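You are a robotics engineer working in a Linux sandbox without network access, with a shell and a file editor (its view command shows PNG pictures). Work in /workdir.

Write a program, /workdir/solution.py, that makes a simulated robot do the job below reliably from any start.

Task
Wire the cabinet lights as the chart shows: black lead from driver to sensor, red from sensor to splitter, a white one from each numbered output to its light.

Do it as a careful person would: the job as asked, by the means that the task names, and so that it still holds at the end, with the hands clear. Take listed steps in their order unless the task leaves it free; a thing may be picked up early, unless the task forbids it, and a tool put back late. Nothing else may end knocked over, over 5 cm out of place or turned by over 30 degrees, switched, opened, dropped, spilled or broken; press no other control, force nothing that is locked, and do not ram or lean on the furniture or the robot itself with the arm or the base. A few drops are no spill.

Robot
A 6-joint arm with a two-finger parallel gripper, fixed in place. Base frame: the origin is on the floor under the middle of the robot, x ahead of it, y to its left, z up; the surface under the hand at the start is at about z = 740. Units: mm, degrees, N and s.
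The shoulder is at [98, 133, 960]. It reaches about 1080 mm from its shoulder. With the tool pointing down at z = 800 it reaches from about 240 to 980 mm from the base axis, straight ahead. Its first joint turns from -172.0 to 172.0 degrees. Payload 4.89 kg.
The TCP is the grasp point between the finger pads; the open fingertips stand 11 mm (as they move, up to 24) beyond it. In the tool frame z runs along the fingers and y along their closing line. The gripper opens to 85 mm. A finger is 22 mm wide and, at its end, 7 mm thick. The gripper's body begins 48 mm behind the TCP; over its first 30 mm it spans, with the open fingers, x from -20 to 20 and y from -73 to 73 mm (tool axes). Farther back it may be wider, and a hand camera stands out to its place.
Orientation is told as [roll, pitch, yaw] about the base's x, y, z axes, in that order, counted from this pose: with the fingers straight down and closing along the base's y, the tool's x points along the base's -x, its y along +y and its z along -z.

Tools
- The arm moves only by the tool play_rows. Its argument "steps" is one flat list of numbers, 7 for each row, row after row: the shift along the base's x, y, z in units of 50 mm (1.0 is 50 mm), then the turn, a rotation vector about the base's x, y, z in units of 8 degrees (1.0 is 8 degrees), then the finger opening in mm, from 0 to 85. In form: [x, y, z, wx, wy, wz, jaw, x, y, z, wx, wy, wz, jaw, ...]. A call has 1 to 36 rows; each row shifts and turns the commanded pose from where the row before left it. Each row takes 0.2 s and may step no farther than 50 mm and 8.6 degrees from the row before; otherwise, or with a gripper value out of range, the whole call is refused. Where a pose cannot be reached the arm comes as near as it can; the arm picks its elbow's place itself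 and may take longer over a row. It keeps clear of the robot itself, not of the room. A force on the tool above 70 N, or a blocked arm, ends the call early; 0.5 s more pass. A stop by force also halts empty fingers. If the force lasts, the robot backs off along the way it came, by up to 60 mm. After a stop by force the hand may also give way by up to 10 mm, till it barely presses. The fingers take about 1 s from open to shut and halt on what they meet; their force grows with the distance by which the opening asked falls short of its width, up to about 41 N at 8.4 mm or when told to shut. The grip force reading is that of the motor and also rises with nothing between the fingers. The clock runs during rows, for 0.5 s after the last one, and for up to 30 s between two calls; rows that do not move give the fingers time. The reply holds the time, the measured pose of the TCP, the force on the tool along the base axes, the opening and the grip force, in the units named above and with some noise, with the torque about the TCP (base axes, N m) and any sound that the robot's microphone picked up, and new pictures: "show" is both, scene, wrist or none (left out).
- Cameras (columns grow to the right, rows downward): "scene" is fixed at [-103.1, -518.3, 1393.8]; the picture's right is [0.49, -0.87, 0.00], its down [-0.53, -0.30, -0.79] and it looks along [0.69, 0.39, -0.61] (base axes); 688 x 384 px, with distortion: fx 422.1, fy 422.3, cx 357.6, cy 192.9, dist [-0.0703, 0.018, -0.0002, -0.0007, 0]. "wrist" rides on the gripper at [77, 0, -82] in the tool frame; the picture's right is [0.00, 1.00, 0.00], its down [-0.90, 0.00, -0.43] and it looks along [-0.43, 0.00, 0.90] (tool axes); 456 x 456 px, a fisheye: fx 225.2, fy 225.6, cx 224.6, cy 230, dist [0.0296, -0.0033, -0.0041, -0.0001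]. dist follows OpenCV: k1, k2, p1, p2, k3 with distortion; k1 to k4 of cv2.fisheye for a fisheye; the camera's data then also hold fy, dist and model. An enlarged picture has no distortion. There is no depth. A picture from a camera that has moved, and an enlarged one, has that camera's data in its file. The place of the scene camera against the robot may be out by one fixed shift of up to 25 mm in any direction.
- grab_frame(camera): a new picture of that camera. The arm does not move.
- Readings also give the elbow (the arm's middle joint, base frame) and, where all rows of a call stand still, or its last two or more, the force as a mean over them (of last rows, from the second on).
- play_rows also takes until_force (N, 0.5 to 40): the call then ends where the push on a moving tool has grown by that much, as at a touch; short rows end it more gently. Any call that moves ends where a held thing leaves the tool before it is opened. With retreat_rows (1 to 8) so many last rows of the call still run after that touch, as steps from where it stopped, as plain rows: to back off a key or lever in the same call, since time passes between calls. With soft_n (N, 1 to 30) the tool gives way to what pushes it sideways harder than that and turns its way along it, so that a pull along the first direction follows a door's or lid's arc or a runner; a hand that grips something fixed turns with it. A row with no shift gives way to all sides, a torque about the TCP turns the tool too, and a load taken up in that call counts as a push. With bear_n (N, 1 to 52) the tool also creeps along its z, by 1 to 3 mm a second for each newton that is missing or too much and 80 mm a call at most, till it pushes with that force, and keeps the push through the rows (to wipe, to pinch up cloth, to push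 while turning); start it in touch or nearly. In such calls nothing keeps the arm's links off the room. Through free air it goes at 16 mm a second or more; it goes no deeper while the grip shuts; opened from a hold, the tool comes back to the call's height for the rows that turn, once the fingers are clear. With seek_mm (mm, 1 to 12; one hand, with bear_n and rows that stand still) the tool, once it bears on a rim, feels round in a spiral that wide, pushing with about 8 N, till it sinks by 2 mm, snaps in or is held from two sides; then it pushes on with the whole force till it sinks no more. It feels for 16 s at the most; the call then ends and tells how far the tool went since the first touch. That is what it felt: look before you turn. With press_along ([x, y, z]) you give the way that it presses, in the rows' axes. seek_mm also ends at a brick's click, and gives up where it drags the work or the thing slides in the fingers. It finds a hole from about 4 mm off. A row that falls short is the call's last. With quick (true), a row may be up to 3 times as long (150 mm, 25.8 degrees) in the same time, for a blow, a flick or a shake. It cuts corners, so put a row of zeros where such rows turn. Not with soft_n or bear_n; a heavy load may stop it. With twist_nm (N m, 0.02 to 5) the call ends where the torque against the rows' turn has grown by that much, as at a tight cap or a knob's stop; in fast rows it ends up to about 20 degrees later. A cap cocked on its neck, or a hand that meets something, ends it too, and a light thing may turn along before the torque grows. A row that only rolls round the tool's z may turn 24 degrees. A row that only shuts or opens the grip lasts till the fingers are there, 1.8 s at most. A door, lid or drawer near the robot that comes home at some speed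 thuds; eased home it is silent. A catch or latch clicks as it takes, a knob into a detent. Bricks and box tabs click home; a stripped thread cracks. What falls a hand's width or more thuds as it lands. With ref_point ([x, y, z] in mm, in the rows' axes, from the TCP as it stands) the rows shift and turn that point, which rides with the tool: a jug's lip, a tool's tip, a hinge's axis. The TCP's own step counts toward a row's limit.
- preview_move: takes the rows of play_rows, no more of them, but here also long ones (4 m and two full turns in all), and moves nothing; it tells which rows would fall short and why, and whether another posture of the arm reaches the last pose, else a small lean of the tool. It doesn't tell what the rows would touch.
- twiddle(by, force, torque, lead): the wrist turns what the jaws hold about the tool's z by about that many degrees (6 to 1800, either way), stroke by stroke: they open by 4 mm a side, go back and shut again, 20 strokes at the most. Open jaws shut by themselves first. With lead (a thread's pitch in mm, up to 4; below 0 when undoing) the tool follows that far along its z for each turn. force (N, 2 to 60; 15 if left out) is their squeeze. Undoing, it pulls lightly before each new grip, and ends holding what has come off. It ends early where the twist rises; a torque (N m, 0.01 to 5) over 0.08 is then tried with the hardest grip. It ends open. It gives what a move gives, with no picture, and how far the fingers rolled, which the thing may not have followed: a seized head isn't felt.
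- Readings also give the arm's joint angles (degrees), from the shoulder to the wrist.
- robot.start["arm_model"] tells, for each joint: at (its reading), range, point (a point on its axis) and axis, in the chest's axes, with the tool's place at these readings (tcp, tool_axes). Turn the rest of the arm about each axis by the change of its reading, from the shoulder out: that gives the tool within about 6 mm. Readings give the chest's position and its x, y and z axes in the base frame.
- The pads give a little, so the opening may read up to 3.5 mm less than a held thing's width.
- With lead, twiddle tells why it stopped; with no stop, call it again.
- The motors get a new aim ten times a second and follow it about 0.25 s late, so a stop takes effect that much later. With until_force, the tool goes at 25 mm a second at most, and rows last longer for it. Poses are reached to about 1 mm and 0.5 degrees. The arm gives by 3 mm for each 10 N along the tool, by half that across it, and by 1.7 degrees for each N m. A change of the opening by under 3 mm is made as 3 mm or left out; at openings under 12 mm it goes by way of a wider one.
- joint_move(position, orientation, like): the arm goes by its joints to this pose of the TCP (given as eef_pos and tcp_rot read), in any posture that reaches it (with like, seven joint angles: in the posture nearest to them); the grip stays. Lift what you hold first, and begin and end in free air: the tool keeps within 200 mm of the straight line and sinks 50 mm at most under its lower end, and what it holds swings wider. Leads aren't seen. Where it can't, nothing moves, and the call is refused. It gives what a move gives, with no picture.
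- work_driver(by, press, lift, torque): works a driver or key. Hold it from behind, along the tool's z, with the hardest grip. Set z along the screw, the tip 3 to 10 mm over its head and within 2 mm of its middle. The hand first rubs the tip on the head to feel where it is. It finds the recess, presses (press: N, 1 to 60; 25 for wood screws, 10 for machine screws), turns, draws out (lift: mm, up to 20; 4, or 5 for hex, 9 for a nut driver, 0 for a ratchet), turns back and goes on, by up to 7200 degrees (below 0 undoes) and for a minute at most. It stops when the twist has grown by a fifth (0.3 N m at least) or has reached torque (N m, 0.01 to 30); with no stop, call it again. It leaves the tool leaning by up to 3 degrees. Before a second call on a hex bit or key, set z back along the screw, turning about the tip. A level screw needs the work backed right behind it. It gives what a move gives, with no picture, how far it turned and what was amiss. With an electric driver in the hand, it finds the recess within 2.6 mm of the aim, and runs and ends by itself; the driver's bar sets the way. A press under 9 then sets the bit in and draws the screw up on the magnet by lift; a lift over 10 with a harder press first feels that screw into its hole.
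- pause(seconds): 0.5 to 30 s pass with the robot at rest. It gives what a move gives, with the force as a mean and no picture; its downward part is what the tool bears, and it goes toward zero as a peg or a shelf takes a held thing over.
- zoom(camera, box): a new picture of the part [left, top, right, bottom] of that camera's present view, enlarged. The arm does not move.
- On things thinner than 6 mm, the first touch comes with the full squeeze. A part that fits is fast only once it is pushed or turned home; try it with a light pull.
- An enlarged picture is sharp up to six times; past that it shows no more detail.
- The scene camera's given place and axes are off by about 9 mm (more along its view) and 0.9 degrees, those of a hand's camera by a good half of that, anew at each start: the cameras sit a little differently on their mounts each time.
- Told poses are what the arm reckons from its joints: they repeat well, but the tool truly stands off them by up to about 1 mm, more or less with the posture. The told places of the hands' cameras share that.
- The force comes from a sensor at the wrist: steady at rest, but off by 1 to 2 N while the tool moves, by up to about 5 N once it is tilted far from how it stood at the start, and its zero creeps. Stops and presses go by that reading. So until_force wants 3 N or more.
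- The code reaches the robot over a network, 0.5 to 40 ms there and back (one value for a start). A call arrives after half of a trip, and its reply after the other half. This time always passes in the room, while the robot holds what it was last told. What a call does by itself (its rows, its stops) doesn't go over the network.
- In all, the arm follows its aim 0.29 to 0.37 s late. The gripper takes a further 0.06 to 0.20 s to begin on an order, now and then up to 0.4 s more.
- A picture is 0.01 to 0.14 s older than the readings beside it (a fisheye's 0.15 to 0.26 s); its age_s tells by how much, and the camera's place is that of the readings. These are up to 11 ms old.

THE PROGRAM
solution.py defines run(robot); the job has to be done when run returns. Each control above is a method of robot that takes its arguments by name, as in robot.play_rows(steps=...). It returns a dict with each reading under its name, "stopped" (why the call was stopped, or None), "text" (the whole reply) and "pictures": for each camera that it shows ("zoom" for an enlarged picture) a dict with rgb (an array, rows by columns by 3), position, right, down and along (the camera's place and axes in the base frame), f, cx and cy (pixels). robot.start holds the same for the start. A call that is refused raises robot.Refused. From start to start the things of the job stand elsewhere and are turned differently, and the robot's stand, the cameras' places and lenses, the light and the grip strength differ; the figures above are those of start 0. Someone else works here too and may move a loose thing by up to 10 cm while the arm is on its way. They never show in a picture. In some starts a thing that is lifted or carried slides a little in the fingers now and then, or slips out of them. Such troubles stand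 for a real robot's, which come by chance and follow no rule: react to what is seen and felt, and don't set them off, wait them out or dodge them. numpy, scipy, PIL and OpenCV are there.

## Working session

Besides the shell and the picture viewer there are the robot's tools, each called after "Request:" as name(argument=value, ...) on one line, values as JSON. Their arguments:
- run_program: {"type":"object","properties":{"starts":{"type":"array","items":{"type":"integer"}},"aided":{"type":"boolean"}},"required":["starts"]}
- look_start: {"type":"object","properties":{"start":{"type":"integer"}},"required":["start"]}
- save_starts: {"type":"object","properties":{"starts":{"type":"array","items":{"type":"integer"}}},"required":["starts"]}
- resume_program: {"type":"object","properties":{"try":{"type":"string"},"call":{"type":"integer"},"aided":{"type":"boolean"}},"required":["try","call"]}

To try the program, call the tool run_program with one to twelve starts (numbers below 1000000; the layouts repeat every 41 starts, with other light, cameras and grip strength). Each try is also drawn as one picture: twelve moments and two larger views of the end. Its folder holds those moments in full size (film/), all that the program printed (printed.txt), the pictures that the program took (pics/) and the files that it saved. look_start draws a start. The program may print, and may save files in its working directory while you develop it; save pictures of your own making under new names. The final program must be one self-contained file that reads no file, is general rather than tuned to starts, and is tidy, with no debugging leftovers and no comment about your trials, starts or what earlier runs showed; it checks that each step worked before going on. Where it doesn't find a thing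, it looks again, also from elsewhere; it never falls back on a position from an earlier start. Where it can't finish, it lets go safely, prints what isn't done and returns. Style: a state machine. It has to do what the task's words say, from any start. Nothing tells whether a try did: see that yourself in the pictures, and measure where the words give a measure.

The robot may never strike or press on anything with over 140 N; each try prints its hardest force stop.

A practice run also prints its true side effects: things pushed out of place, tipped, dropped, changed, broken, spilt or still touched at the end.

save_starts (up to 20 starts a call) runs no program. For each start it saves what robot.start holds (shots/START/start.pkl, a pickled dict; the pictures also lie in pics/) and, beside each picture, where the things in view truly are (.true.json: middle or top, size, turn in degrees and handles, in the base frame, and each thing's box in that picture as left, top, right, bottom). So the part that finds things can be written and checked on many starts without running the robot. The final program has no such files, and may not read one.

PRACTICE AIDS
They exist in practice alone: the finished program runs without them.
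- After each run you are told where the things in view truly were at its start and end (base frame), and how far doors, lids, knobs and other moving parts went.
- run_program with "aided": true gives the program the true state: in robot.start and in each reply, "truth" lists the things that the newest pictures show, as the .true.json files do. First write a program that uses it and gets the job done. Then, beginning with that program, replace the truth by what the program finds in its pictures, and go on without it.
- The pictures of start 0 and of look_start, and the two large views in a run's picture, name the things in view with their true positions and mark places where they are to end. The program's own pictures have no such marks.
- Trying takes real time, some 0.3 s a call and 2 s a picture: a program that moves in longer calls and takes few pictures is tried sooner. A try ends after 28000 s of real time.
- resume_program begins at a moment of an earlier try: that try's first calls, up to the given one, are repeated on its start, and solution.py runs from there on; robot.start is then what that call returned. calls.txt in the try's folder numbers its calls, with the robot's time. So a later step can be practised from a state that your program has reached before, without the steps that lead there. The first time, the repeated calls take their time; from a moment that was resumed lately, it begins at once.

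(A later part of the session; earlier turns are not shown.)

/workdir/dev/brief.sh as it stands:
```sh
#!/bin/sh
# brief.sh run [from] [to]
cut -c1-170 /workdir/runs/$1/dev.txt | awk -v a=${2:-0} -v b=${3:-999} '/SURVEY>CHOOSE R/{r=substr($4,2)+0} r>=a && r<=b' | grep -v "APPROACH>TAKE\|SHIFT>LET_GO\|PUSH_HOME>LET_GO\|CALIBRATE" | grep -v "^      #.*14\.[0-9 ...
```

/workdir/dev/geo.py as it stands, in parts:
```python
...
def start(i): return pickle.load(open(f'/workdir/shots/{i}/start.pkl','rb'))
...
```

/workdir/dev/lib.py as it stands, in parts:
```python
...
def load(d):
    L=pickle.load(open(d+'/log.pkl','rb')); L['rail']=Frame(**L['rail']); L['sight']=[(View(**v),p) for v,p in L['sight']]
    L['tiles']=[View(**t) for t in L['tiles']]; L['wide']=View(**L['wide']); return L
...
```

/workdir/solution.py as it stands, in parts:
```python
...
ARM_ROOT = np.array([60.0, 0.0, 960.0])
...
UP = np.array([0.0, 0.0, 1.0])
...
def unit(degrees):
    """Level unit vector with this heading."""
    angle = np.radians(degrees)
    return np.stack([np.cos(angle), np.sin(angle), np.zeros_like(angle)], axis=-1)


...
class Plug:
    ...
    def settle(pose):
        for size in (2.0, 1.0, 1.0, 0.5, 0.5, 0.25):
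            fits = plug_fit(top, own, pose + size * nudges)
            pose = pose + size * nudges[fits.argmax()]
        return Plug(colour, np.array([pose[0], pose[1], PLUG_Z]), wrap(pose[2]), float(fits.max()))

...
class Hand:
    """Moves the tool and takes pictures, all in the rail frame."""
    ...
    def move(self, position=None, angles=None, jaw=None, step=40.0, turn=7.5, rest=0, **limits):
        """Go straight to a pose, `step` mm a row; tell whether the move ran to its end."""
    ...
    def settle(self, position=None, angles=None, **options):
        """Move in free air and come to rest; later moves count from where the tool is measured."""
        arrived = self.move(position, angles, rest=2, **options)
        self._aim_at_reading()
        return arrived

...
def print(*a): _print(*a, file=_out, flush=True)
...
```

Request:
run_program(starts=[29,14,11,16,18,19,21,23,25,26,27,28])

```text
start 29: the program ran to its end; ended at 958 s after 507 calls; force stops 0; side effects: none; picture: runs/019_start29/film.png
truly, at the start (base frame, mm): black lead middle [471.0, -558.0, 743.0]; black plug middle [598.0, -555.0, 747.0], turned -170.0 degrees; black plug middle [345.0, -566.0, 747.0], turned -175.0 degrees; red lead middle [122.0, -502.0, 743.0]; red plug middle [257.0, -515.0, 747.0], turned -175.0 degrees; red plug middle [-13.0, -477.0, 747.0], turned -156.0 degrees; white lead middle [431.0, -533.0, 742.0]; white plug middle [698.0, -520.0, 747.0], turned -152.0 degrees; white plug middle [164.0, -547.0, 747.0], turned -164.0 degrees; white lead middle [173.0, -481.0, 742.0]; white plug middle [436.0, -524.0, 749.0], turned -81.0 degrees; white plug middle [-89.0, -428.0, 747.0], turned 116.0 degrees; white lead middle [326.0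, -401.0, 742.0]; white plug middle [586.0, -369.0, 747.0], turned -154.0 degrees; white plug middle [66.0, -450.0, 747.0], turned -149.0 degrees; white lead middle [273.0, -412.0, 743.0]
truly, at the end (base frame, mm): black lead middle [580.0, -494.0, 763.0]; black plug middle [625.0, -561.0, 777.0], turned -61.0 degrees; black plug middle [545.0, -561.0, 778.0], turned -63.0 degrees; red lead middle [456.0, -488.0, 766.0]; red plug middle [505.0, -561.0, 777.0], turned -58.0 degrees; red plug middle [425.0, -562.0, 777.0], turned 117.0 degrees; white lead middle [193.0, -472.0, 756.0]; white plug middle [336.0, -562.0, 777.0], turned -126.0 degrees; white plug middle [90.0, -562.0, 777.0], turned 7.0 degrees; white lead middle [97.0, -508.0, 758.0]; white plug middle [264.0, -562.0, 777.0], turned 63.0 degrees; white plug middle [-80.0, -561.0, 777.0], turned 1.0 degrees; white lead middle [205.0, -484.0, 759.0]; white plug middle [372.0, -560.0, 777.0], turned 154.0 degrees; white plug middle [176.0, -560.0, 778.0], turned -100.0 degrees; white lead middle [129.0, -526.0, 779.0]
END seated 12 rounds 26 real 1898

start 14: the program ran to its end; ended at 799 s after 428 calls; force stops 0; side effects: none; picture: runs/019_start14/film.png
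truly, at the start (base frame, mm): black lead middle [539.0, -586.0, 743.0]; black plug middle [666.0, -589.0, 747.0], turned -171.0 degrees; black plug middle [412.0, -582.0, 747.0], turned -168.0 degrees; red lead middle [170.0, -561.0, 743.0]; red plug middle [307.0, -569.0, 747.0], turned -170.0 degrees; red plug middle [34.0, -553.0, 747.0], turned -162.0 degrees; white lead middle [516.0, -607.0, 743.0]; white plug middle [783.0, -613.0, 747.0], turned -78.0 degrees; white plug middle [249.0, -598.0, 747.0], turned -157.0 degrees; white lead middle [313.0, -604.0, 743.0]; white plug middle [577.0, -570.0, 747.0], turned -168.0 degrees; white plug middle [46.0, -617.0, 747.0], turned -172.0 degrees; white lead middle [297.0, -439.0, 742.0]; white plug middle [563.0, -435.0, 747.0], turned -160.0 degrees; white plug middle [30.0, -443.0, 747.0], turned -166.0 degrees; white lead middle [215.0, -479.0, 742.0]
truly, at the end (base frame, mm): black lead middle [631.0, -544.0, 764.0]; black plug middle [675.0, -611.0, 777.0], turned 9.0 degrees; black plug middle [595.0, -611.0, 777.0], turned 176.0 degrees; red lead middle [508.0, -538.0, 767.0]; red plug middle [555.0, -612.0, 777.0], turned -46.0 degrees; red plug middle [475.0, -611.0, 777.0], turned 116.0 degrees; white lead middle [198.0, -505.0, 752.0]; white plug middle [350.0, -612.0, 777.0], turned -45.0 degrees; white plug middle [55.0, -610.0, 777.0], turned 9.0 degrees; white lead middle [326.0, -488.0, 755.0]; white plug middle [422.0, -612.0, 777.0], turned 25.0 degrees; white plug middle [225.0, -612.0, 777.0], turned 161.0 degrees; white lead middle [286.0, -491.0, 755.0]; white plug middle [386.0, -611.0, 777.0], turned -100.0 degrees; white plug middle [140.0, -612.0, 777.0], turned 94.0 degrees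; white lead middle [155.0, -511.0, 752.0]
END seated 12 rounds 23 real 1629

start 11: the program ran to its end; ended at 582 s after 335 calls; force stops 0; side effects: none; picture: runs/019_start11/film.png
truly, at the start (base frame, mm): black lead middle [640.0, -629.0, 743.0]; black plug middle [767.0, -632.0, 747.0], turned -167.0 degrees; black plug middle [514.0, -625.0, 747.0], turned -168.0 degrees; red lead middle [265.0, -640.0, 743.0]; red plug middle [400.0, -660.0, 747.0], turned -122.0 degrees; red plug middle [129.0, -620.0, 747.0], turned -173.0 degrees; white lead middle [465.0, -610.0, 743.0]; white plug middle [730.0, -581.0, 747.0], turned -159.0 degrees; white plug middle [200.0, -640.0, 747.0], turned -173.0 degrees; white lead middle [528.0, -536.0, 742.0]; white plug middle [794.0, -525.0, 747.0], turned -159.0 degrees; white plug middle [261.0, -547.0, 747.0], turned -165.0 degrees; white lead middle [588.0, -495.0, 742.0]; white plug middle [855.0, -496.0, 747.0], turned -162.0 degrees; white plug middle [321.0, -504.0, 747.0], turned -163.0 degrees; white lead middle [354.0, -480.0, 742.0]
truly, at the end (base frame, mm): black lead middle [729.0, -593.0, 768.0]; black plug middle [775.0, -662.0, 777.0], turned 0.0 degrees; black plug middle [695.0, -662.0, 777.0], turned 178.0 degrees; red lead middle [609.0, -589.0, 760.0]; red plug middle [655.0, -662.0, 777.0], turned -94.0 degrees; red plug middle [575.0, -660.0, 777.0], turned 41.0 degrees; white lead middle [225.0, -558.0, 752.0]; white plug middle [414.0, -661.0, 777.0], turned -97.0 degrees; white plug middle [70.0, -662.0, 777.0], turned 77.0 degrees; white lead middle [352.0, -540.0, 753.0]; white plug middle [486.0, -661.0, 777.0], turned 80.0 degrees; white plug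 middle [240.0, -662.0, 777.0], turned 76.0 degrees; white lead middle [435.0, -529.0, 755.0]; white plug middle [522.0, -661.0, 777.0], turned 8.0 degrees; white plug middle [325.0, -661.0, 777.0], turned 95.0 degrees; white lead middle [303.0, -540.0, 756.0]
END seated 12 rounds 14 real 1126

start 16: the program ran to its end; ended at 573 s after 319 calls; force stops 0; side effects: none; picture: runs/019_start16/film.png
truly, at the start (base frame, mm): black lead middle [684.0, -514.0, 743.0]; black plug middle [811.0, -509.0, 747.0], turned -163.0 degrees; black plug middle [557.0, -518.0, 747.0], turned -165.0 degrees; red lead middle [239.0, -538.0, 743.0]; red plug middle [375.0, -534.0, 747.0], turned -167.0 degrees; red plug middle [103.0, -546.0, 747.0], turned -159.0 degrees; white lead middle [481.0, -487.0, 742.0]; white plug middle [744.0, -437.0, 747.0], turned -131.0 degrees; white plug middle [222.0, -551.0, 747.0], turned -149.0 degrees; white lead middle [384.0, -421.0, 742.0]; white plug middle [650.0, -447.0, 747.0], turned -145.0 degrees; white plug middle [119.0, -390.0, 747.0], turned -169.0 degrees; white lead middle [554.0, -393.0, 742.0]; white plug middle [820.0, -386.0, 747.0], turned -160.0 degrees; white plug middle [287.0, -400.0, 747.0], turned -166.0 degrees; white lead middle [334.0, -361.0, 742.0]
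truly, at the end (base frame, mm): black lead middle [679.0, -492.0, 768.0]; black plug middle [725.0, -561.0, 777.0], turned -75.0 degrees; black plug middle [645.0, -561.0, 777.0], turned 12.0 degrees; red lead middle [558.0, -490.0, 762.0]; red plug middle [605.0, -561.0, 777.0], turned 90.0 degrees; red plug middle [525.0, -562.0, 777.0], turned -78.0 degrees; white lead middle [178.0, -456.0, 752.0]; white plug middle [364.0, -560.0, 777.0], turned 4.0 degrees; white plug middle [20.0, -561.0, 777.0], turned 1.0 degrees; white lead middle [240.0, -444.0, 753.0]; white plug middle [400.0, -562.0, 777.0], turned 109.0 degrees; white plug middle [105.0, -562.0, 777.0], turned 60.0 degrees; white lead middle [397.0, -434.0, 754.0]; white plug middle [472.0, -562.0, 777.0], turned -10.0 degrees; white plug middle [275.0, -562.0, 777.0], turned 77.0 degrees; white lead middle [308.0, -434.0, 756.0]
END seated 12 rounds 13 real 1156

start 18: the program ran to its end; ended at 553 s after 318 calls; force stops 0; side effects: none; picture: runs/019_start18/film.png
truly, at the start (base frame, mm): black lead middle [476.0, 723.0, 743.0]; black plug middle [470.0, 849.0, 747.0], turned -72.0 degrees; black plug middle [481.0, 596.0, 747.0], turned -74.0 degrees; red lead middle [463.0, 299.0, 743.0]; red plug middle [501.0, 431.0, 747.0], turned -89.0 degrees; red plug middle [425.0, 168.0, 747.0], turned -78.0 degrees; white lead middle [442.0, 562.0, 743.0]; white plug middle [385.0, 822.0, 747.0], turned 54.0 degrees; white plug middle [500.0, 302.0, 747.0], turned -76.0 degrees; white lead middle [357.0, 481.0, 742.0]; white plug middle [365.0, 748.0, 747.0], turned -52.0 degrees; white plug middle [346.0, 215.0, 747.0], turned -33.0 degrees; white lead middle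 [322.0, 545.0, 743.0]; white plug middle [281.0, 808.0, 747.0], turned -45.0 degrees; white plug middle [365.0, 282.0, 747.0], turned -81.0 degrees; white lead middle [296.0, 358.0, 742.0]
truly, at the end (base frame, mm): black lead middle [443.0, 780.0, 768.0]; black plug middle [512.0, 825.0, 777.0], turned 89.0 degrees; black plug middle [512.0, 745.0, 777.0], turned -177.0 degrees; red lead middle [439.0, 658.0, 762.0]; red plug middle [511.0, 705.0, 777.0], turned 110.0 degrees; red plug middle [511.0, 625.0, 777.0], turned -38.0 degrees; white lead middle [404.0, 284.0, 752.0]; white plug middle [511.0, 464.0, 777.0], turned 52.0 degrees; white plug middle [511.0, 120.0, 777.0], turned 159.0 degrees; white lead middle [389.0, 427.0, 756.0]; white plug middle [512.0, 536.0, 777.0], turned 159.0 degrees; white plug middle [512.0, 290.0, 777.0], turned 177.0 degrees; white lead middle [379.0, 482.0, 755.0]; white plug middle [512.0, 572.0, 777.0], turned -160.0 degrees; white plug middle [511.0, 375.0, 777.0], turned -114.0 degrees; white lead middle [398.0, 354.0, 756.0]
END seated 12 rounds 13 real 1161

start 19: the program ran to its end; ended at 688 s after 368 calls; force stops 0; side effects: none; picture: runs/019_start19/film.png
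truly, at the start (base frame, mm): black lead middle [633.0, -574.0, 743.0]; black plug middle [757.0, -601.0, 747.0], turned -177.0 degrees; black plug middle [510.0, -546.0, 747.0], turned 177.0 degrees; red lead middle [320.0, -522.0, 743.0]; red plug middle [455.0, -501.0, 747.0], turned -158.0 degrees; red plug middle [185.0, -544.0, 747.0], turned -150.0 degrees; white lead middle [514.0, -558.0, 743.0]; white plug middle [779.0, -532.0, 747.0], turned -172.0 degrees; white plug middle [248.0, -584.0, 747.0], turned 162.0 degrees; white lead middle [331.0, -602.0, 742.0]; white plug middle [598.0, -591.0, 747.0], turned -159.0 degrees; white plug middle [65.0, -612.0, 747.0], turned -165.0 degrees; white lead middle [592.0, -503.0, 742.0]; white plug middle [851.0, -568.0, 747.0], turned -115.0 degrees; white plug middle [334.0, -438.0, 747.0], turned 126.0 degrees; white lead middle [291.0, -437.0, 742.0]
truly, at the end (base frame, mm): black lead middle [731.0, -542.0, 773.0]; black plug middle [775.0, -611.0, 777.0], turned 5.0 degrees; black plug middle [695.0, -611.0, 778.0], turned 180.0 degrees; red lead middle [607.0, -538.0, 766.0]; red plug middle [655.0, -610.0, 777.0], turned -103.0 degrees; red plug middle [575.0, -612.0, 777.0], turned 107.0 degrees; white lead middle [317.0, -496.0, 755.0]; white plug middle [450.0, -612.0, 777.0], turned 112.0 degrees; white plug middle [155.0, -612.0, 777.0], turned 15.0 degrees; white lead middle [244.0, -511.0, 753.0]; white plug middle [414.0, -612.0, 777.0], turned -83.0 degrees; white plug middle [70.0, -612.0, 777.0], turned 74.0 degrees; white lead middle [357.0, -485.0, 753.0]; white plug middle [486.0, -611.0, 776.0], turned -85.0 degrees; white plug middle [240.0, -611.0, 777.0], turned 98.0 degrees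; white lead middle [417.0, -483.0, 753.0]
END seated 12 rounds 16 real 1355

start 21: the program ran to its end; ended at 561 s after 321 calls; force stops 0; side effects: none; picture: runs/019_start21/film.png
truly, at the start (base frame, mm): black lead middle [511.0, -589.0, 743.0]; black plug middle [636.0, -570.0, 747.0], turned -157.0 degrees; black plug middle [386.0, -607.0, 747.0], turned -158.0 degrees; red lead middle [120.0, -552.0, 743.0]; red plug middle [256.0, -540.0, 747.0], turned -162.0 degrees; red plug middle [-16.0, -564.0, 747.0], turned -154.0 degrees; white lead middle [413.0, -512.0, 742.0]; white plug middle [679.0, -512.0, 747.0], turned -161.0 degrees; white plug middle [146.0, -513.0, 747.0], turned -167.0 degrees; white lead middle [336.0, -480.0, 742.0]; white plug middle [603.0, -473.0, 747.0], turned -158.0 degrees; white plug middle [70.0, -486.0, 747.0], turned -133.0 degrees; white lead middle [518.0, -450.0, 742.0]; white plug middle [785.0, -445.0, 747.0], turned -160.0 degrees; white plug middle [252.0, -455.0, 747.0], turned -166.0 degrees; white lead middle [144.0, -472.0, 742.0]
truly, at the end (base frame, mm): black lead middle [629.0, -543.0, 768.0]; black plug middle [675.0, -612.0, 777.0], turned -103.0 degrees; black plug middle [595.0, -612.0, 777.0], turned -74.0 degrees; red lead middle [507.0, -538.0, 766.0]; red plug middle [555.0, -612.0, 776.0], turned -90.0 degrees; red plug middle [475.0, -611.0, 777.0], turned -75.0 degrees; white lead middle [143.0, -550.0, 752.0]; white plug middle [314.0, -612.0, 777.0], turned 118.0 degrees; white plug middle [-30.0, -610.0, 777.0], turned 1.0 degrees; white lead middle [256.0, -484.0, 753.0]; white plug middle [386.0, -612.0, 777.0], turned -129.0 degrees; white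 plug middle [140.0, -611.0, 777.0], turned 58.0 degrees; white lead middle [325.0, -478.0, 755.0]; white plug middle [422.0, -610.0, 777.0], turned -92.0 degrees; white plug middle [225.0, -612.0, 777.0], turned 99.0 degrees; white lead middle [210.0, -506.0, 755.0]
END seated 12 rounds 13 real 1097

start 23: the program ran to its end; ended at 680 s after 372 calls; force stops 0; side effects: none; picture: runs/019_start23/film.png
truly, at the start (base frame, mm): black lead middle [718.0, -478.0, 743.0]; black plug middle [840.0, -513.0, 747.0], turned -70.0 degrees; black plug middle [596.0, -442.0, 747.0], turned -88.0 degrees; red lead middle [277.0, -494.0, 744.0]; red plug middle [413.0, -507.0, 747.0], turned 169.0 degrees; red plug middle [141.0, -495.0, 747.0], turned -7.0 degrees; white lead middle [586.0, -466.0, 742.0]; white plug middle [850.0, -434.0, 747.0], turned -159.0 degrees; white plug middle [323.0, -511.0, 747.0], turned 4.0 degrees; white lead middle [431.0, -359.0, 742.0]; white plug middle [696.0, -383.0, 747.0], turned 135.0 degrees; white plug middle [165.0, -341.0, 747.0], turned 179.0 degrees; white lead middle [385.0, -445.0, 743.0]; white plug middle [644.0, -485.0, 747.0], turned -164.0 degrees; white plug middle [123.0, -424.0, 747.0], turned 178.0 degrees; white lead middle [460.0, -360.0, 743.0]
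truly, at the end (base frame, mm): black lead middle [730.0, -443.0, 769.0]; black plug middle [775.0, -511.0, 777.0], turned -116.0 degrees; black plug middle [695.0, -512.0, 777.0], turned 25.0 degrees; red lead middle [607.0, -438.0, 766.0]; red plug middle [655.0, -512.0, 777.0], turned -91.0 degrees; red plug middle [575.0, -512.0, 777.0], turned 162.0 degrees; white lead middle [289.0, -397.0, 752.0]; white plug middle [450.0, -512.0, 777.0], turned -86.0 degrees; white plug middle [155.0, -512.0, 777.0], turned 7.0 degrees; white lead middle [388.0, -394.0, 754.0]; white plug middle [486.0, -512.0, 776.0], turned -86.0 degrees; white plug middle [240.0, -512.0, 777.0], turned 84.0 degrees; white lead middle [276.0, -429.0, 755.0]; white plug middle [414.0, -512.0, 777.0], turned 168.0 degrees; white plug middle [70.0, -510.0, 777.0], turned 79.0 degrees; white lead middle [435.0, -385.0, 753.0]
END seated 12 rounds 16 real 1438

start 25: the program ran to its end; ended at 592 s after 335 calls; force stops 0; side effects: none; picture: runs/019_start25/film.png
truly, at the start (base frame, mm): black lead middle [608.0, -621.0, 743.0]; black plug middle [734.0, -620.0, 747.0], turned -165.0 degrees; black plug middle [481.0, -621.0, 747.0], turned -167.0 degrees; red lead middle [135.0, -628.0, 743.0]; red plug middle [271.0, -613.0, 747.0], turned -172.0 degrees; red plug middle [0.0, -643.0, 747.0], turned -140.0 degrees; white lead middle [331.0, -569.0, 742.0]; white plug middle [598.0, -574.0, 747.0], turned -162.0 degrees; white plug middle [65.0, -564.0, 747.0], turned -168.0 degrees; white lead middle [263.0, -623.0, 742.0]; white plug middle [528.0, -657.0, 747.0], turned -168.0 degrees; white plug middle [-1.0, -589.0, 747.0], turned -177.0 degrees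; white lead middle [397.0, -473.0, 742.0]; white plug middle [634.0, -487.0, 747.0], turned -178.0 degrees; white plug middle [144.0, -510.0, 747.0], turned -169.0 degrees; white lead middle [383.0, -451.0, 743.0]
truly, at the end (base frame, mm): black lead middle [629.0, -593.0, 768.0]; black plug middle [675.0, -662.0, 777.0], turned -35.0 degrees; black plug middle [595.0, -660.0, 777.0], turned -6.0 degrees; red lead middle [505.0, -589.0, 766.0]; red plug middle [555.0, -661.0, 777.0], turned 87.0 degrees; red plug middle [475.0, -662.0, 777.0], turned 10.0 degrees; white lead middle [196.0, -541.0, 752.0]; white plug middle [350.0, -661.0, 777.0], turned -59.0 degrees; white plug middle [55.0, -661.0, 777.0], turned 64.0 degrees; white lead middle [143.0, -613.0, 768.0]; white plug middle [314.0, -661.0, 778.0], turned 0.0 degrees; white plug middle [-30.0, -661.0, 777.0], turned -9.0 degrees; white lead middle [318.0, -528.0, 756.0]; white plug middle [422.0, -661.0, 778.0], turned 91.0 degrees; white plug middle [225.0, -660.0, 777.0], turned 104.0 degrees; white lead middle [285.0, -544.0, 755.0]
END seated 12 rounds 14 real 1245

start 26: the program ran to its end; ended at 640 s after 352 calls; force stops 0; side effects: none; picture: runs/019_start26/film.png
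truly, at the start (base frame, mm): black lead middle [606.0, -514.0, 743.0]; black plug middle [732.0, -526.0, 747.0], turned -171.0 degrees; black plug middle [480.0, -502.0, 747.0], turned -172.0 degrees; red lead middle [159.0, -530.0, 743.0]; red plug middle [295.0, -522.0, 747.0], turned -163.0 degrees; red plug middle [22.0, -539.0, 747.0], turned -155.0 degrees; white lead middle [398.0, -467.0, 742.0]; white plug middle [664.0, -466.0, 747.0], turned -161.0 degrees; white plug middle [131.0, -468.0, 747.0], turned -167.0 degrees; white lead middle [255.0, -446.0, 742.0]; white plug middle [521.0, -429.0, 747.0], turned -157.0 degrees; white plug middle [-11.0, -463.0, 747.0], turned -164.0 degrees; white lead middle [416.0, -379.0, 743.0]; white plug middle [673.0, -371.0, 747.0], turned 161.0 degrees; white plug middle [155.0, -394.0, 747.0], turned -71.0 degrees; white lead middle [344.0, -389.0, 744.0]
truly, at the end (base frame, mm): black lead middle [679.0, -493.0, 769.0]; black plug middle [725.0, -562.0, 777.0], turned -30.0 degrees; black plug middle [645.0, -562.0, 777.0], turned -78.0 degrees; red lead middle [557.0, -488.0, 766.0]; red plug middle [605.0, -561.0, 777.0], turned -65.0 degrees; red plug middle [525.0, -562.0, 777.0], turned 88.0 degrees; white lead middle [179.0, -457.0, 752.0]; white plug middle [364.0, -561.0, 777.0], turned -43.0 degrees; white plug middle [20.0, -562.0, 777.0], turned 4.0 degrees; white lead middle [246.0, -444.0, 753.0]; white plug middle [400.0, -561.0, 777.0], turned 7.0 degrees; white plug middle [105.0, -562.0, 777.0], turned 118.0 degrees; white lead middle [354.0, -472.0, 754.0]; white plug middle [472.0, -562.0, 777.0], turned -20.0 degrees; white plug middle [275.0, -562.0, 777.0], turned 117.0 degrees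; white lead middle [301.0, -436.0, 754.0]
END seated 12 rounds 15 real 1346

start 27: the program ran to its end; ended at 635 s after 366 calls; force stops 0; side effects: none; picture: runs/019_start27/film.png
truly, at the start (base frame, mm): black lead middle [557.0, -491.0, 744.0]; black plug middle [680.0, -459.0, 747.0], turned -167.0 degrees; black plug middle [437.0, -529.0, 747.0], turned -159.0 degrees; red lead middle [181.0, -541.0, 743.0]; red plug middle [317.0, -521.0, 747.0], turned -158.0 degrees; red plug middle [46.0, -561.0, 747.0], turned -150.0 degrees; white lead middle [589.0, -515.0, 742.0]; white plug middle [854.0, -550.0, 747.0], turned -168.0 degrees; white plug middle [325.0, -480.0, 747.0], turned -177.0 degrees; white lead middle [256.0, -444.0, 742.0]; white plug middle [523.0, -446.0, 747.0], turned -161.0 degrees; white plug middle [-11.0, -442.0, 747.0], turned -168.0 degrees; white lead middle [551.0, -421.0, 742.0]; white plug middle [816.0, -454.0, 747.0], turned -38.0 degrees; white plug middle [286.0, -389.0, 747.0], turned -95.0 degrees; white lead middle [385.0, -384.0, 742.0]
truly, at the end (base frame, mm): black lead middle [678.0, -493.0, 770.0]; black plug middle [725.0, -562.0, 777.0], turned -93.0 degrees; black plug middle [645.0, -561.0, 778.0], turned -93.0 degrees; red lead middle [557.0, -488.0, 766.0]; red plug middle [605.0, -561.0, 777.0], turned -91.0 degrees; red plug middle [525.0, -562.0, 777.0], turned 163.0 degrees; white lead middle [176.0, -458.0, 752.0]; white plug middle [364.0, -562.0, 777.0], turned -77.0 degrees; white plug middle [20.0, -562.0, 777.0], turned 3.0 degrees; white lead middle [250.0, -440.0, 754.0]; white plug middle [400.0, -561.0, 777.0], turned -165.0 degrees; white plug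 middle [105.0, -560.0, 777.0], turned 109.0 degrees; white lead middle [401.0, -435.0, 754.0]; white plug middle [472.0, -561.0, 777.0], turned 159.0 degrees; white plug middle [275.0, -561.0, 777.0], turned -95.0 degrees; white lead middle [310.0, -433.0, 756.0]
END seated 12 rounds 15 real 1263

start 28: the program ran to its end; ended at 638 s after 350 calls; force stops 0; side effects: none; picture: runs/019_start28/film.png
truly, at the start (base frame, mm): black lead middle [575.0, -577.0, 744.0]; black plug middle [699.0, -598.0, 747.0], turned 114.0 degrees; black plug middle [452.0, -544.0, 747.0], turned 162.0 degrees; red lead middle [268.0, -512.0, 743.0]; red plug middle [404.0, -498.0, 747.0], turned -160.0 degrees; red plug middle [132.0, -528.0, 747.0], turned -152.0 degrees; white lead middle [486.0, -560.0, 743.0]; white plug middle [747.0, -511.0, 747.0], turned -148.0 degrees; white plug middle [223.0, -587.0, 747.0], turned 144.0 degrees; white lead middle [324.0, -575.0, 745.0]; white plug middle [590.0, -604.0, 747.0], turned 86.0 degrees; white plug middle [57.0, -550.0, 747.0], turned -95.0 degrees; white lead middle [530.0, -505.0, 742.0]; white plug middle [793.0, -460.0, 747.0], turned -151.0 degrees; white plug middle [267.0, -549.0, 747.0], turned -158.0 degrees; white lead middle [244.0, -446.0, 742.0]
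truly, at the end (base frame, mm): black lead middle [680.0, -543.0, 769.0]; black plug middle [725.0, -611.0, 777.0], turned 0.0 degrees; black plug middle [645.0, -612.0, 777.0], turned -89.0 degrees; red lead middle [557.0, -538.0, 766.0]; red plug middle [605.0, -612.0, 776.0], turned -86.0 degrees; red plug middle [525.0, -612.0, 777.0], turned 87.0 degrees; white lead middle [228.0, -508.0, 760.0]; white plug middle [400.0, -612.0, 777.0], turned -146.0 degrees; white plug middle [104.0, -610.0, 777.0], turned -28.0 degrees; white lead middle [193.0, -510.0, 755.0]; white plug middle [364.0, -612.0, 777.0], turned 0.0 degrees; white plug middle [20.0, -612.0, 777.0], turned 0.0 degrees; white lead middle [315.0, -544.0, 752.0]; white plug middle [436.0, -612.0, 777.0], turned 112.0 degrees; white plug middle [190.0, -612.0, 777.0], turned 92.0 degrees; white lead middle [369.0, -530.0, 754.0]
END seated 12 rounds 15 real 1348
```

```bash
cd /workdir; cat > dev/odd.sh <<'E'
#!/bin/sh
# rounds that were not a plain, first-time insertion
/workdir/dev/brief.sh $1 | awk '!(/snap/ && !/touch|left|row |pop|thud|LET_GO/) && !/FINISH/ && NF' | sed 's/b\*\/0 //; s/r\*\/0 //; s/w\*\/0 //g; s/was asked//g; s/ exp \[\[[^;]*;/ ;/' | cut -c1-330
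E
chmod +x dev/odd.sh; for s in 29 14 11 16 18 19 21 23 25 26 27 28; do echo == $s; dev/odd.sh 019_start$s; done
```

```text
== 29
#22 26s R1 b0.62/111 r0.95/127 w0.75/117 w0.78/119 w0.91/125 w0.85/119 ; SHIFT | ends b [ 28. -19.] h176 c2.4 j36 g9.0 a0,0 (90, 0, 0) way -10 -59 0 ; #26 [ 26. -21.6 34. ] [-0.1 -1.3 3.2] 36.5 13: touch  ; TAKE>SHIFT w25.9 z34.8
#189 339s R8 w0.69/130 w0.77/168 w0.67/130 w0.57/158 ; SHIFT | cable w [ 597. -125.] h-18 c2.0 j14 g0.0 a0,0 (0, 0, -15) way -138 -116 0 ; #193 [ 590.7 -123. 26.2] [ 0.2 -0.1 1.7] 14.1 13: touch  ; TAKE>SHIFT w1.9 z26.5
#205 377s R9 w0.78/118 w0.66/75 w0.67/75 w0.76/150 ; light 4 | flanks w [ 576. -211.] h25 c1.0 j20 g2.0 a-2,0 (0, 0, -12) way [705, -80, 60] ; #209 [ 568.9 -214. 34.7] [ 0.5 -0. 0.3] 19.8 row 11 (row 11: the arm would meet the robot's body; short by 4.0 mm and 0.0 degrees) ; TAKE>LET_GO w19.8 z34.7
#217 400s R10 w0.88/173 w0.67/88 w0.54/88 w0.75/168 ; light 4 | flanks w [ 576. -212.] h25 c2.2 j26 g2.0 a-8,0 (0, 0, -12) way [665, -80, 60] ; TAKE>CARRY w14.1 z26.8 ; #224 [ 569.9 -206.2 54.5] [ 0.2 0.1 -0.7] 14.1 row 2 (row 2: the arm would meet the robot's body; short by 10.0 mm and 0.0 degrees) ; #225 [ 569.9 -206.2 54.4] [
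#234 430s R11 w0.88/173 w0.64/102 w0.67/102 w0.75/167 ; SHIFT | cable w [ 442. -171.] h-58 c1.0 j14 g0.0 a0,0 way 138 116 0 ; #238 [ 440.3 -170.6 24.1] [-0.2 0.5 0.5] 14.1 13: touch  ; TAKE>SHIFT w2.6 z24.1
#250 470s R12 w0.71/2 w0.87/96 w0.97/2 w0.80/142 ; light 4 | flanks w [ 547. -177.] h-24 c2.1 j26 g5.5 a-2,0 way [705, -80, 60] ; TAKE>CARRY w14.1 z30.3 ; #257 [ 622. -129.5 69.5] [-0.6 -0.1 -0.3] 14.1 row 7 (row 7: the arm would meet the robot's body; short by 8.0 mm and 0.0 degrees) ; #258 [ 622. -129.5 69.6] [-0.7 0. -0.6] 14
#267 510s R13 w0.66/2 w0.62/102 w0.97/2 w0.79/102 ; light 4 | flanks w [ 561. -134.] h-51 c2.1 j26 g5.5 a-2,0 way [705, -80, 60] ; TAKE>CARRY w14.1 z29.7 ; #274 [ 618.7 -111.5 66.6] [-0.3 -0.1 -0.5] 14.1 row 5 (row 5: the arm would meet the robot's body; short by 6.0 mm and 0.0 degrees) ; #275 [ 618.7 -111.5 66.5] [-0.2 0. -0.5]
#284 545s R14 w0.75/130 w0.70/0 w0.50/29 w0.80/129 ; light 4 | flanks w [ 631. -118.] h-30 c1.9 j26 g1.5 a-2,0 (0, 10, -12) way [745, -120, 60] ; TAKE>CARRY w14.7 z30.1 ; #291 [ 656.1 -118.7 64.2] [-0.4 0. 0.1] 14.7 row 4 (row 4: the arm would meet the robot's body; short by 14.0 mm and 1.0 degrees) ; #292 [ 656.1 -118.8 64.1] [
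#301 582s R15 w0.72/156 w0.69/10 w0.93/10 w0.80/157 ; SHIFT | cable w [ 270. -153.] h6 c1.0 j14 g0.0 a0,0 way -169 -62 0 ; #305 [ 269.9 -152.4 24.1] [-0.3 0.1 0.9] 14.4 13: touch  ; TAKE>SHIFT w2.9 z24.2
#343 662s R17 w0.90/8 w0.96/8 w0.63/37 w0.93/91 ; light 4 | flanks w [ 410. -180.] h-100 c0.9 j26 g1.5 a-2,0 (0, 10, 0) way [745, -120, 60] ; TAKE>CARRY w14.4 z28.6 ; #350 [ 565.3 -149.5 67. ] [-0.9 0.4 -0.6] 14.4 row 24 (row 24: the arm would meet the robot's body; short by 5.0 mm and 5.0 degrees) ; #358 [693.8 -13.8 55.1] [ 0.
#367 712s R18 w0.96/0 w0.96/0 w0.64/107 w0.94/89 ; CHOOSE>SURVEY
#372 718s R19 w0.95/1 w0.96/1 w0.70/139 w0.89/118 ; CHOOSE>SURVEY
#377 725s R20 w0.94/3 w0.93/3 w0.73/166 w0.93/176 ; SHIFT | flanks w [ 269. -107.] h-152 c0.3 j26 g2.0 a0,0 way 33 -12 0 ; #381 [ 269. -106.9 31.4] [-0.2 0.2 0.6] 25.9 12: touch  ; TAKE>LET_GO w25.9 z31.4
#439 838s R23 w0.78/157 w0.94/162 ; SHIFT | cable w [243. -80.] h167 c1.0 j14 g0.0 a0,0 way 169 -62 0 ; #443 [243.5 -80.2 24.1] [-0.2 0.4 0.8] 13.4 13: touch  ; TAKE>SHIFT w2.9 z24.2
== 14
#144 268s R6 w0.00/60 w0.82/145 w0.81/145 w0.89/60 ; CHOOSE>SURVEY
#149 273s R7 w0.43/34 w0.77/157 w0.75/155 w0.90/42 ; SHIFT | cable w [310. -55.] h17 c1.0 j14 g0.0 a0,0 way 138 -116 0 ; #153 [310.9 -55. 24.2] [ 0.6 -0.6 0.6] 14.4 13: touch  ; TAKE>SHIFT w2.9 z24.3 ; #157 [ 448.4 -171.2 27.4] [ 0.2 -0.4 1.1] 2.9 4: touch 
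#214 400s R10 w0.59/36 w0.96/36 w0.86/155 w0.95/165 ; SHIFT | flanks w [ 250. -118.] h160 c0.8 j26 g5.5 a0,0 way -16 -89 0 ; TAKE>SHIFT w14.0 z29.6
#230 434s R11 w0.60/41 w0.97/41 w0.70/107 w0.95/167 ; SHIFT | flanks w [ 231. -210.] h169 c0.8 j26 g5.5 a0,0 way -56 -21 0 ; TAKE>SHIFT w14.0 z29.9
#246 468s R12 w0.54/30 w0.97/131 w0.70/68 w0.95/110 ; SHIFT | flanks w [ 495. -132.] h-142 c3.4 j26 g1.0 a6,0 (0, 18, 0) way -56 21 0 ; APPROACH>SURVEY [ 494.6 -132.5] h-142
#253 482s R13 w0.42/19 w0.97/157 w0.71/44 w0.95/100 ; SHIFT | flanks w [ 479. -139.] h-160 c3.5 j26 g5.5 a6,0 way -56 21 0 ; APPROACH>SURVEY [ 478.5 -138.7] h-160
#260 495s R14 w0.28/7 w0.97/152 w0.70/27 w0.96/89 ; CHOOSE>SURVEY
#265 502s R15 w0.00/13 w0.96/144 w0.88/13 w0.96/79 ; CHOOSE>SURVEY
#270 507s R16 w0.71/7 w0.95/174 w0.53/7 w0.92/160 ; SHIFT | flanks w [ 171. -231.] h179 c0.3 j26 g2.0 a0,0 way -90 0 0 ; TAKE>SHIFT w14.0 z26.9
#336 630s R19 w0.72/166 w0.95/106 w0.95/106 ; SHIFT | cable w [ 260. -126.] h-167 c1.0 j14 g0.0 a0,0 way 69 58 0 ; #340 [ 259.6 -125.7 24. ] [ 0.6 -0.7 0.2] 14.0 13: touch  ; TAKE>SHIFT w2.0 z24.0
== 11
#73 105s R3 r0.93/176 w0.87/174 w0.90/175 w0.81/170 w0.92/176 ; SHIFT | flanks r [647. -54.] h-9 c0.3 j26 g2.0 a0,0 way 69 -58 0 ; TAKE>SHIFT w14.0 z26.5
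== 16
== 18
== 19
#171 316s R7 w0.75/78 w0.78/55 w0.85/47 w0.90/32 ; SHIFT | flanks w [177. -34.] h-179 c2.3 j20 g1.5 a0,0 (0, -10, 0) way -18 -30 0 ; TAKE>SHIFT w14.0 z28.9
#187 348s R8 w0.78/45 w0.84/100 w0.87/37 w0.90/37 ; SHIFT | ends w [692. -13.] h2 c2.6 j36 g9.0 a0,0 (90, 0, -12) way -31 -177 0 ; #191 [691.6 -16.8 32.9] [-0.5 -0.1 1.1] 36.0 13: touch  ; TAKE>SHIFT w26.0 z34.3
#301 572s R13 w0.79/117 w0.83/54 ; SHIFT | cable w [ 213. -149.] h142 c1.0 j14 g0.0 a0,0 way 45 -78 0 ; #305 [ 213.4 -147.8 24.7] [-0.9 -0.1 0.7] 13.6 13: touch  ; TAKE>SHIFT w2.8 z24.7
== 21
== 23
#22 27s R1 b0.70/115 r0.92/126 w0.91/31 w0.91/122 w0.86/31 w0.89/125 ; SHIFT | cable b [ 80. -56.] h153 c1.3 j14 g0.0 a0,0 way 122 -44 0 ; #26 [ 80.5 -56.3 24.1] [-0.3 -0.2 1.5] 13.9 13: touch  ; TAKE>SHIFT w2.9 z24.4
#90 141s R4 r0.93/177 w0.92/109 w0.89/172 w0.87/109 w0.90/175 ; SHIFT | ends r [361. -18.] h168 c2.6 j36 g9.0 a0,0 (90, 0, 12) way -30 -52 0 ; #94 [360.5 -24.4 31.9] [0.7 0.9 0.5] 36.0 13: touch  ; TAKE>SHIFT w26.4 z33.2
#179 307s R8 w0.92/131 w0.86/173 w0.87/131 w0.94/177 ; SHIFT | flanks w [-77. -91.] h-175 c0.3 j26 g2.0 a0,0 way -23 -128 0 ; TAKE>SHIFT w13.9 z26.4
== 25
#145 251s R6 w0.71/154 w0.85/30 w0.71/30 w0.96/168 ; light 3 | flanks w [ 612. -108.] h1 c0.9 j26 g5.5 a-2,0 way [620, -160, 200] ; TAKE>CARRY w14.1 z29.4 ; #152 [ 613.4 -125.6 107.5] [ 2.7 4.1 -2.1] 14.1 5: touch  ; #160 [619.1 -13.9 59.8] [ -3. -10.7 2.4] 14.1 snap 
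#244 426s R10 w0.72/149 w0.95/163 w0.90/161 ; SHIFT | cable w [ 233. -113.] h167 c1.0 j14 g0.0 a0,0 way 130 0 0 ; #248 [ 233.4 -111.1 24.4] [-0.8 -0.5 1.4] 13.7 13: touch  ; TAKE>SHIFT w3.0 z24.5
== 26
#172 299s R7 w0.87/173 w0.83/171 w0.96/169 w0.96/169 ; light 2 | flanks w [ 647. -201.] h-1 c0.5 j26 g2.0 a-5,0 way [615, -120, 60] ; #173 [ 630.8 -195.6 113.3] [-0.2 1. -0.1] 25.6 row 13 (row 13: the arm would meet the robot's body; short by 15.0 mm and 4.0 degrees) ; #175 [ 630.6 -195.6 113.3] [-0.2 0.9 0. ] 25.6 row 1 (row 1:
#310 556s R13 w0.92/158 ; SHIFT | flanks w [ 165. -162.] h-126 c0.3 j26 g2.0 a0,0 way 33 12 0 ; TAKE>SHIFT w14.0 z25.5
== 27
#257 442s R10 w0.83/171 w0.95/177 w0.95/175 ; SHIFT | cable w [ 484. -173.] h174 c1.0 j14 g0.0 a0,0 way 56 -21 0 ; #261 [ 483.5 -171.3 25. ] [0.4 0. 1. ] 14.3 13: touch  ; TAKE>SHIFT w2.7 z25.0
#324 556s R13 w0.95/177 ; SHIFT | flanks w [ -8. -118.] h-179 c0.3 j26 g2.0 a0,0 way 27 -22 0 ; TAKE>SHIFT w13.9 z26.5
== 28
#241 441s R10 w0.82/33 w0.95/155 w0.94/108 ; SHIFT | flanks w [ 86. -142.] h-176 c0.3 j26 g2.0 a0,0 way 27 -22 0 ; TAKE>SHIFT w14.0 z26.0
#257 473s R11 w0.83/117 w0.95/158 w0.94/139 ; SHIFT | cable w [ 573. -126.] h-157 c1.5 j14 g0.0 a0,0 way 85 31 0 ; #261 [ 572.1 -122. 24.7] [-0.1 -0.4 1.4] 13.5 13: touch  ; TAKE>SHIFT w1.6 z24.7
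```

```bash
cd /workdir; cat src/z_collect.py | head -30; grep -l preview runs/*/solution.py | head; grep -h -i -m3 "fall short\|falls short\|short by" runs/00*/printed.txt | head -8 | cut -c1-600; for s in 0 14 26 29 5; do python -c "
import pickle,numpy as np
s=pickle.load(open('shots/$s/start.pkl','rb')); print(np.round(s['pictures']['scene']['position']), s['eef_pos'], [ (k, s['arm_model'][k]) for k in s['arm_model']][:1] if $s==0 else '')"; done; grep -B3 -A3 "body" runs/019_start26/dev.txt | cut -c1-200 | head -20
```

```text
import pickle,time
SURVEY_EYE=np.array([340.,-120.,400.])
def run(robot):
    hand=Hand(robot); t0=time.time()
    score,hand.rail=rail_candidates(View.of(robot.start['pictures']['scene']))[0]; print(score)
    hand.move(hand.aim*[1,1,0]+[0,0,max(hand.aim[2],340)])
    hand.look_from(SURVEY_EYE)
    c=rail_candidates(hand.wide()); print([round(x[0],2) for x in c]); hand.rail=c[0][1]
    sight=[]
    stations=[((290,-130,260),90,[(190,370),(440,630),(-10,210)]),((380,-100,210),150,[(240,460)]),((580,-85,180),90,[(440,540),(610,710)]),((230,-100,210),30,[(190,370)]),((130,-85,180),90,[(-10,10),(190,300)])]
    for eye,h,spans in stations:
        eye=np.array(eye,float)
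        hand.look_from(eye,h)
        for x0,x1 in spans:
            sl=30 if not sight else 15
            v=hand.zoom([[x,0,z] for x in (x0-sl,x1+sl) for z in (20,55)])
            px=find_sockets(hand.corrected(v),sl); sight.append((v,px))
            hand.rail,hand.mount,m=fit_rail(sight,hand.rail); print(len(px),end=' ')
    print(hand.mount.round(2),m.round(2).max(),m.mean().round(2))
    hand.jaw=14;hand.look_from(SURVEY_EYE,pitch=13)
    fing=hand.zoom(hand.position+np.array([[x,y,z] for x in (-25,25) for y in (-15,15) for z in (10,25)])@hand.axes.T); fp=(hand.position,hand.axes,hand.width)
    hand.move(jaw=85,rest=5)
    tiles=[]
    for x in np.arange(-200,900,220):
        for y in (-340,-160):
            tiles.append(hand.corrected(hand.zoom(level_grid([x,x+220.],[y,y+180.],4))))
    d=lambda v:dict(v.__dict__)
    pickle.dump(dict(rail=d(hand.rail),mount=hand.mount,sight=[(d(v),p) for v,p in sight],tiles=[d(t) for t in tiles],fing=d(hand.corrected(fing)),fp=fp,wide=d(hand.corrected(hand.wide()))),open('log.pkl','wb'))
    print(time.time()-t0)
runs/005_start0/solution.py
runs/012_start24/solution.py
runs/013_start0/solution.py
runs/013_start1/solution.py
runs/013_start24/solution.py
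runs/014_start1/solution.py
runs/014_start24/solution.py
runs/015_start0/solution.py
runs/015_start20/solution.py
runs/015_start29/solution.py
{'stopped': None, 'text': 'would fall short: row 1 (row 1: joint 3 at its end (1 is at the shoulder); short by 210.0 mm and 0.0 degrees; no clear posture reaches the last pose from here)', 'would fall short': 'row 1 (row 1: joint 3 at its end (1 is at the shoulder); short by 210.0 mm and 0.0 degrees; no clear posture reaches the last pose from here)', 'pictures': {}}
[-103. -518. 1394.] [560.4, -5.3, 1072.3] [('at', [-16.21, -0.5, 0.0, 100.88, 100.43, 89.87, -16.05])]
[ 677.  -19. 1610.] [136.4, -429.5, 1090.6] 
[1080.  -15. 1387.] [141.1, -574.7, 999.5] 
[-222. -310. 1669.] [369.4, -273.1, 1029.6] 
[-340. -305. 1398.] [390.2, -260.8, 1046.8] 
#164 293s PUSH_HOME>LET_GO 
#172 299s SURVEY>CHOOSE R7 b*/0 r*/0 w0.87/173 w0.83/171 w0.96/169 w0.96/169
#172 299s CHOOSE>APPROACH light 2 | flanks w [ 647. -201.] h-1 c0.5 j26 g2.0 a-5,0  way [615, -120, 60] exp [[535, -50], [252, -172]]
      #173 [ 630.8 -195.6  113.3] [-0.2  1.  -0.1] 25.6   row 13 (row 13: the arm would meet the robot's body; short by 15.0 mm and 4.0 degrees)
#174 306s APPROACH>TAKE [ 646.3 -200.5] h-1
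      #175 [ 630.6 -195.6  113.3] [-0.2  0.9  0. ] 25.6   row 1 (row 1: the arm would meet the robot's body; short by 15.0 mm and 1.0 degrees)
      #176 [ 630.6 -195.6  112.2] [-1.   0.7 -0.3] 25.6   row 2 (row 2: the arm would meet the robot's body; short by 4.0 mm and 0.0 degrees)
#176 308s TAKE>LET_GO w25.6 z112.2
      #178 [ 630.6 -195.5  112.2] [-1.   0.8 -0.3] 32.8   row 1 (row 1: the arm would meet the robot's body; short by 15.0 mm and 0.0 degrees)
      #179 [ 630.6 -195.5  112.2] [-0.9  0.7 -0.6] 32.8   row 1 (row 1: the arm would meet the robot's body; short by 19.0 mm and 0.0 degrees)
#186 321s SURVEY>CHOOSE R8 b*/0 r*/0 w0.86/173 w0.83/171 w0.95/177 w0.96/177
#186 321s CHOOSE>APPROACH light 1 | flanks w [ 571. -182.] h0 c0.8 j20 g2.0 a-2,0  way [450, -80, 200] exp [[450, -50], [243, -211]]
#188 328s APPROACH>TAKE [ 570.3 -180.5] h1
```

```bash
cd /workdir; cat > src/z_collect.py <<'E'
import pickle,re
def run(robot):
    hand=Hand(robot); rng=np.random.default_rng(1); out=[]
    hand.move(np.array([500.,-250,330]),(0,0,0)); hand.settle()
    p0=np.array(hand.reading['eef_pos']); R0=Rotation.from_euler('xyz',hand.reading['tcp_rot'],degrees=True)
    for n in range(260):
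        r=rng.uniform(280,620); z=rng.choice([766,800,850,950]); a0=-45.; da=-3.0
        ang=[a0+rng.uniform(-100,100),rng.choice([0,0,-18,18,-10,10]),rng.choice([0,0,-12,-22,15])]
        P=[ARM_ROOT*[1,1,0]+r*unit(a0+da*k)+z*UP for k in range(35)]
        R=[Rotation.from_euler('ZXY',[ang[0]+da*k,*ang[1:]],degrees=True) for k in range(35)]
        rows=[[*(p-q)/50,*(a*b.inv()).as_rotvec(degrees=True)/8,30.] for p,q,a,b in zip(P,[p0]+P,R,[R0]+R)]
        t=robot.preview_move(steps=np.ravel(rows).tolist())['text']
        out.append((r,z,ang,t))
    pickle.dump(out,open('reach.pkl','wb')); print(out[:3])
E
cat src/[a-e]_*.py src/z_collect.py > solution.py
```

```text
(no output)
```

Request:
run_program(starts=[29,26])

```text
start 29: the program ran to its end; ended at 8 s after 262 calls; force stops 0; side effects: none; picture: runs/020_start29/film.png
truly, at the start (base frame, mm): black lead middle [471.0, -558.0, 743.0]; black plug middle [598.0, -555.0, 747.0], turned -170.0 degrees; black plug middle [345.0, -566.0, 747.0], turned -175.0 degrees; red lead middle [122.0, -502.0, 743.0]; red plug middle [257.0, -515.0, 747.0], turned -175.0 degrees; red plug middle [-13.0, -477.0, 747.0], turned -156.0 degrees; white lead middle [431.0, -533.0, 742.0]; white plug middle [698.0, -520.0, 747.0], turned -152.0 degrees; white plug middle [164.0, -547.0, 747.0], turned -164.0 degrees; white lead middle [173.0, -481.0, 742.0]; white plug middle [436.0, -524.0, 749.0], turned -81.0 degrees; white plug middle [-89.0, -428.0, 747.0], turned 116.0 degrees; white lead middle [326.0, -401.0, 742.0]; white plug middle [586.0, -369.0, 747.0], turned -154.0 degrees; white plug middle [66.0, -450.0, 747.0], turned -149.0 degrees; white lead middle [273.0, -412.0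, 743.0]
truly, at the end (base frame, mm): black lead middle [471.0, -558.0, 743.0]; black plug middle [598.0, -555.0, 747.0], turned -170.0 degrees; black plug middle [345.0, -566.0, 747.0], turned -175.0 degrees; red lead middle [122.0, -502.0, 743.0]; red plug middle [257.0, -515.0, 747.0], turned -175.0 degrees; red plug middle [-13.0, -477.0, 747.0], turned -156.0 degrees; white lead middle [431.0, -533.0, 742.0]; white plug middle [698.0, -520.0, 747.0], turned -152.0 degrees; white plug middle [164.0, -547.0, 747.0], turned -164.0 degrees; white lead middle [173.0, -481.0, 742.0]; white plug middle [436.0, -524.0, 749.0], turned -81.0 degrees; white plug middle [-89.0, -428.0, 747.0], turned 116.0 degrees; white lead middle [326.0, -401.0, 742.0]; white plug middle [586.0, -369.0, 747.0], turned -154.0 degrees; white plug middle [66.0, -450.0, 747.0], turned -149.0 degrees; white lead middle [273.0, -412.0, 743.0]
[(454.0193523980873, np.int64(950), [-116.16807745607325, np.int64(10), np.int64(15)], "would fall short: row 15, 16, 17, 18, 19, 20, 21, 22, 23, 24, 25, 26, 27, 28, 29, 30, 31, 32, 33, 34, 35 (row 15: the arm would meet the robot's body; short by 24.0 mm and 3.0 degrees; no clear posture reaches the last pose from here; it does with the tool turned by [12.0, -8.0, 4.0] degrees about the base axes)"), (386.0226936835651, np.int64(950), [-60.33471020548487, np.int64(0), np.int64(15)], "would fall short: row 18, 19, 20, 21, 22, 23, 24, 25, 26, 27, 28, 29, 30, 31, 32, 33, 34, 35 (row 18: the arm would meet the robot's body; short by 21.0 mm and 3.0 degrees; another posture of the arm reaches the last pose)"), (419.1277063655148, np.int64(850), [-139.48817735138633, np.int64(18), np.int64(15)], "would fall short: row 11, 12, 13, 14, 15, 16, 17, 18, 19, 20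, 21, 22, 23, 24, 25, 26, 27, 28, 29, 30, 31, 32, 33, 34, 35 (row 11: the arm would meet the robot's body; short by 7.0 mm and 1.0 degrees; no clear posture reaches the last pose from here; it does with the tool turned by [14.0, -4.0, -1.0] degrees about the base axes)")]

start 26: the program ran to its end; ended at 14 s after 262 calls; force stops 0; side effects: none; picture: runs/020_start26/film.png
truly, at the start (base frame, mm): black lead middle [606.0, -514.0, 743.0]; black plug middle [732.0, -526.0, 747.0], turned -171.0 degrees; black plug middle [480.0, -502.0, 747.0], turned -172.0 degrees; red lead middle [159.0, -530.0, 743.0]; red plug middle [295.0, -522.0, 747.0], turned -163.0 degrees; red plug middle [22.0, -539.0, 747.0], turned -155.0 degrees; white lead middle [398.0, -467.0, 742.0]; white plug middle [664.0, -466.0, 747.0], turned -161.0 degrees; white plug middle [131.0, -468.0, 747.0], turned -167.0 degrees; white lead middle [255.0, -446.0, 742.0]; white plug middle [521.0, -429.0, 747.0], turned -157.0 degrees; white plug middle [-11.0, -463.0, 747.0], turned -164.0 degrees; white lead middle [416.0, -379.0, 743.0]; white plug middle [673.0, -371.0, 747.0], turned 161.0 degrees; white plug middle [155.0, -394.0, 747.0], turned -71.0 degrees; white lead middle [344.0, -389.0, 744.0]
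truly, at the end (base frame, mm): black lead middle [606.0, -514.0, 743.0]; black plug middle [732.0, -526.0, 747.0], turned -171.0 degrees; black plug middle [480.0, -502.0, 747.0], turned -172.0 degrees; red lead middle [159.0, -530.0, 743.0]; red plug middle [295.0, -522.0, 747.0], turned -163.0 degrees; red plug middle [22.0, -539.0, 747.0], turned -155.0 degrees; white lead middle [398.0, -467.0, 742.0]; white plug middle [664.0, -466.0, 747.0], turned -161.0 degrees; white plug middle [131.0, -468.0, 747.0], turned -167.0 degrees; white lead middle [255.0, -446.0, 742.0]; white plug middle [521.0, -429.0, 747.0], turned -157.0 degrees; white plug middle [-11.0, -463.0, 747.0], turned -164.0 degrees; white lead middle [416.0, -379.0, 743.0]; white plug middle [673.0, -371.0, 747.0], turned 161.0 degrees; white plug middle [155.0, -394.0, 747.0], turned -71.0 degrees; white lead middle [344.0, -389.0, 744.0]
[(454.0193523980873, np.int64(950), [-116.16807745607325, np.int64(10), np.int64(15)], "would fall short: row 15, 16, 17, 18, 19, 20, 21, 22, 23, 24, 25, 26, 27, 28, 29, 30, 31, 32, 33, 34, 35 (row 15: the arm would meet the robot's body; short by 24.0 mm and 3.0 degrees; no clear posture reaches the last pose from here; it does with the tool turned by [12.0, -8.0, 4.0] degrees about the base axes)"), (386.0226936835651, np.int64(950), [-60.33471020548487, np.int64(0), np.int64(15)], "would fall short: row 18, 19, 20, 21, 22, 23, 24, 25, 26, 27, 28, 29, 30, 31, 32, 33, 34, 35 (row 18: the arm would meet the robot's body; short by 23.0 mm and 3.0 degrees; another posture of the arm reaches the last pose)"), (419.1277063655148, np.int64(850), [-139.48817735138633, np.int64(18), np.int64(15)], "would fall short: row 11, 12, 13, 14, 15, 16, 17, 18, 19, 20, 21, 22,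 23, 24, 25, 26, 27, 28, 29, 30, 31, 32, 33, 34, 35 (row 11: the arm would meet the robot's body; short by 7.0 mm and 1.0 degrees; no clear posture reaches the last pose from here; it does with the tool turned by [15.0, -4.0, -1.0] degrees about the base axes)")]
```

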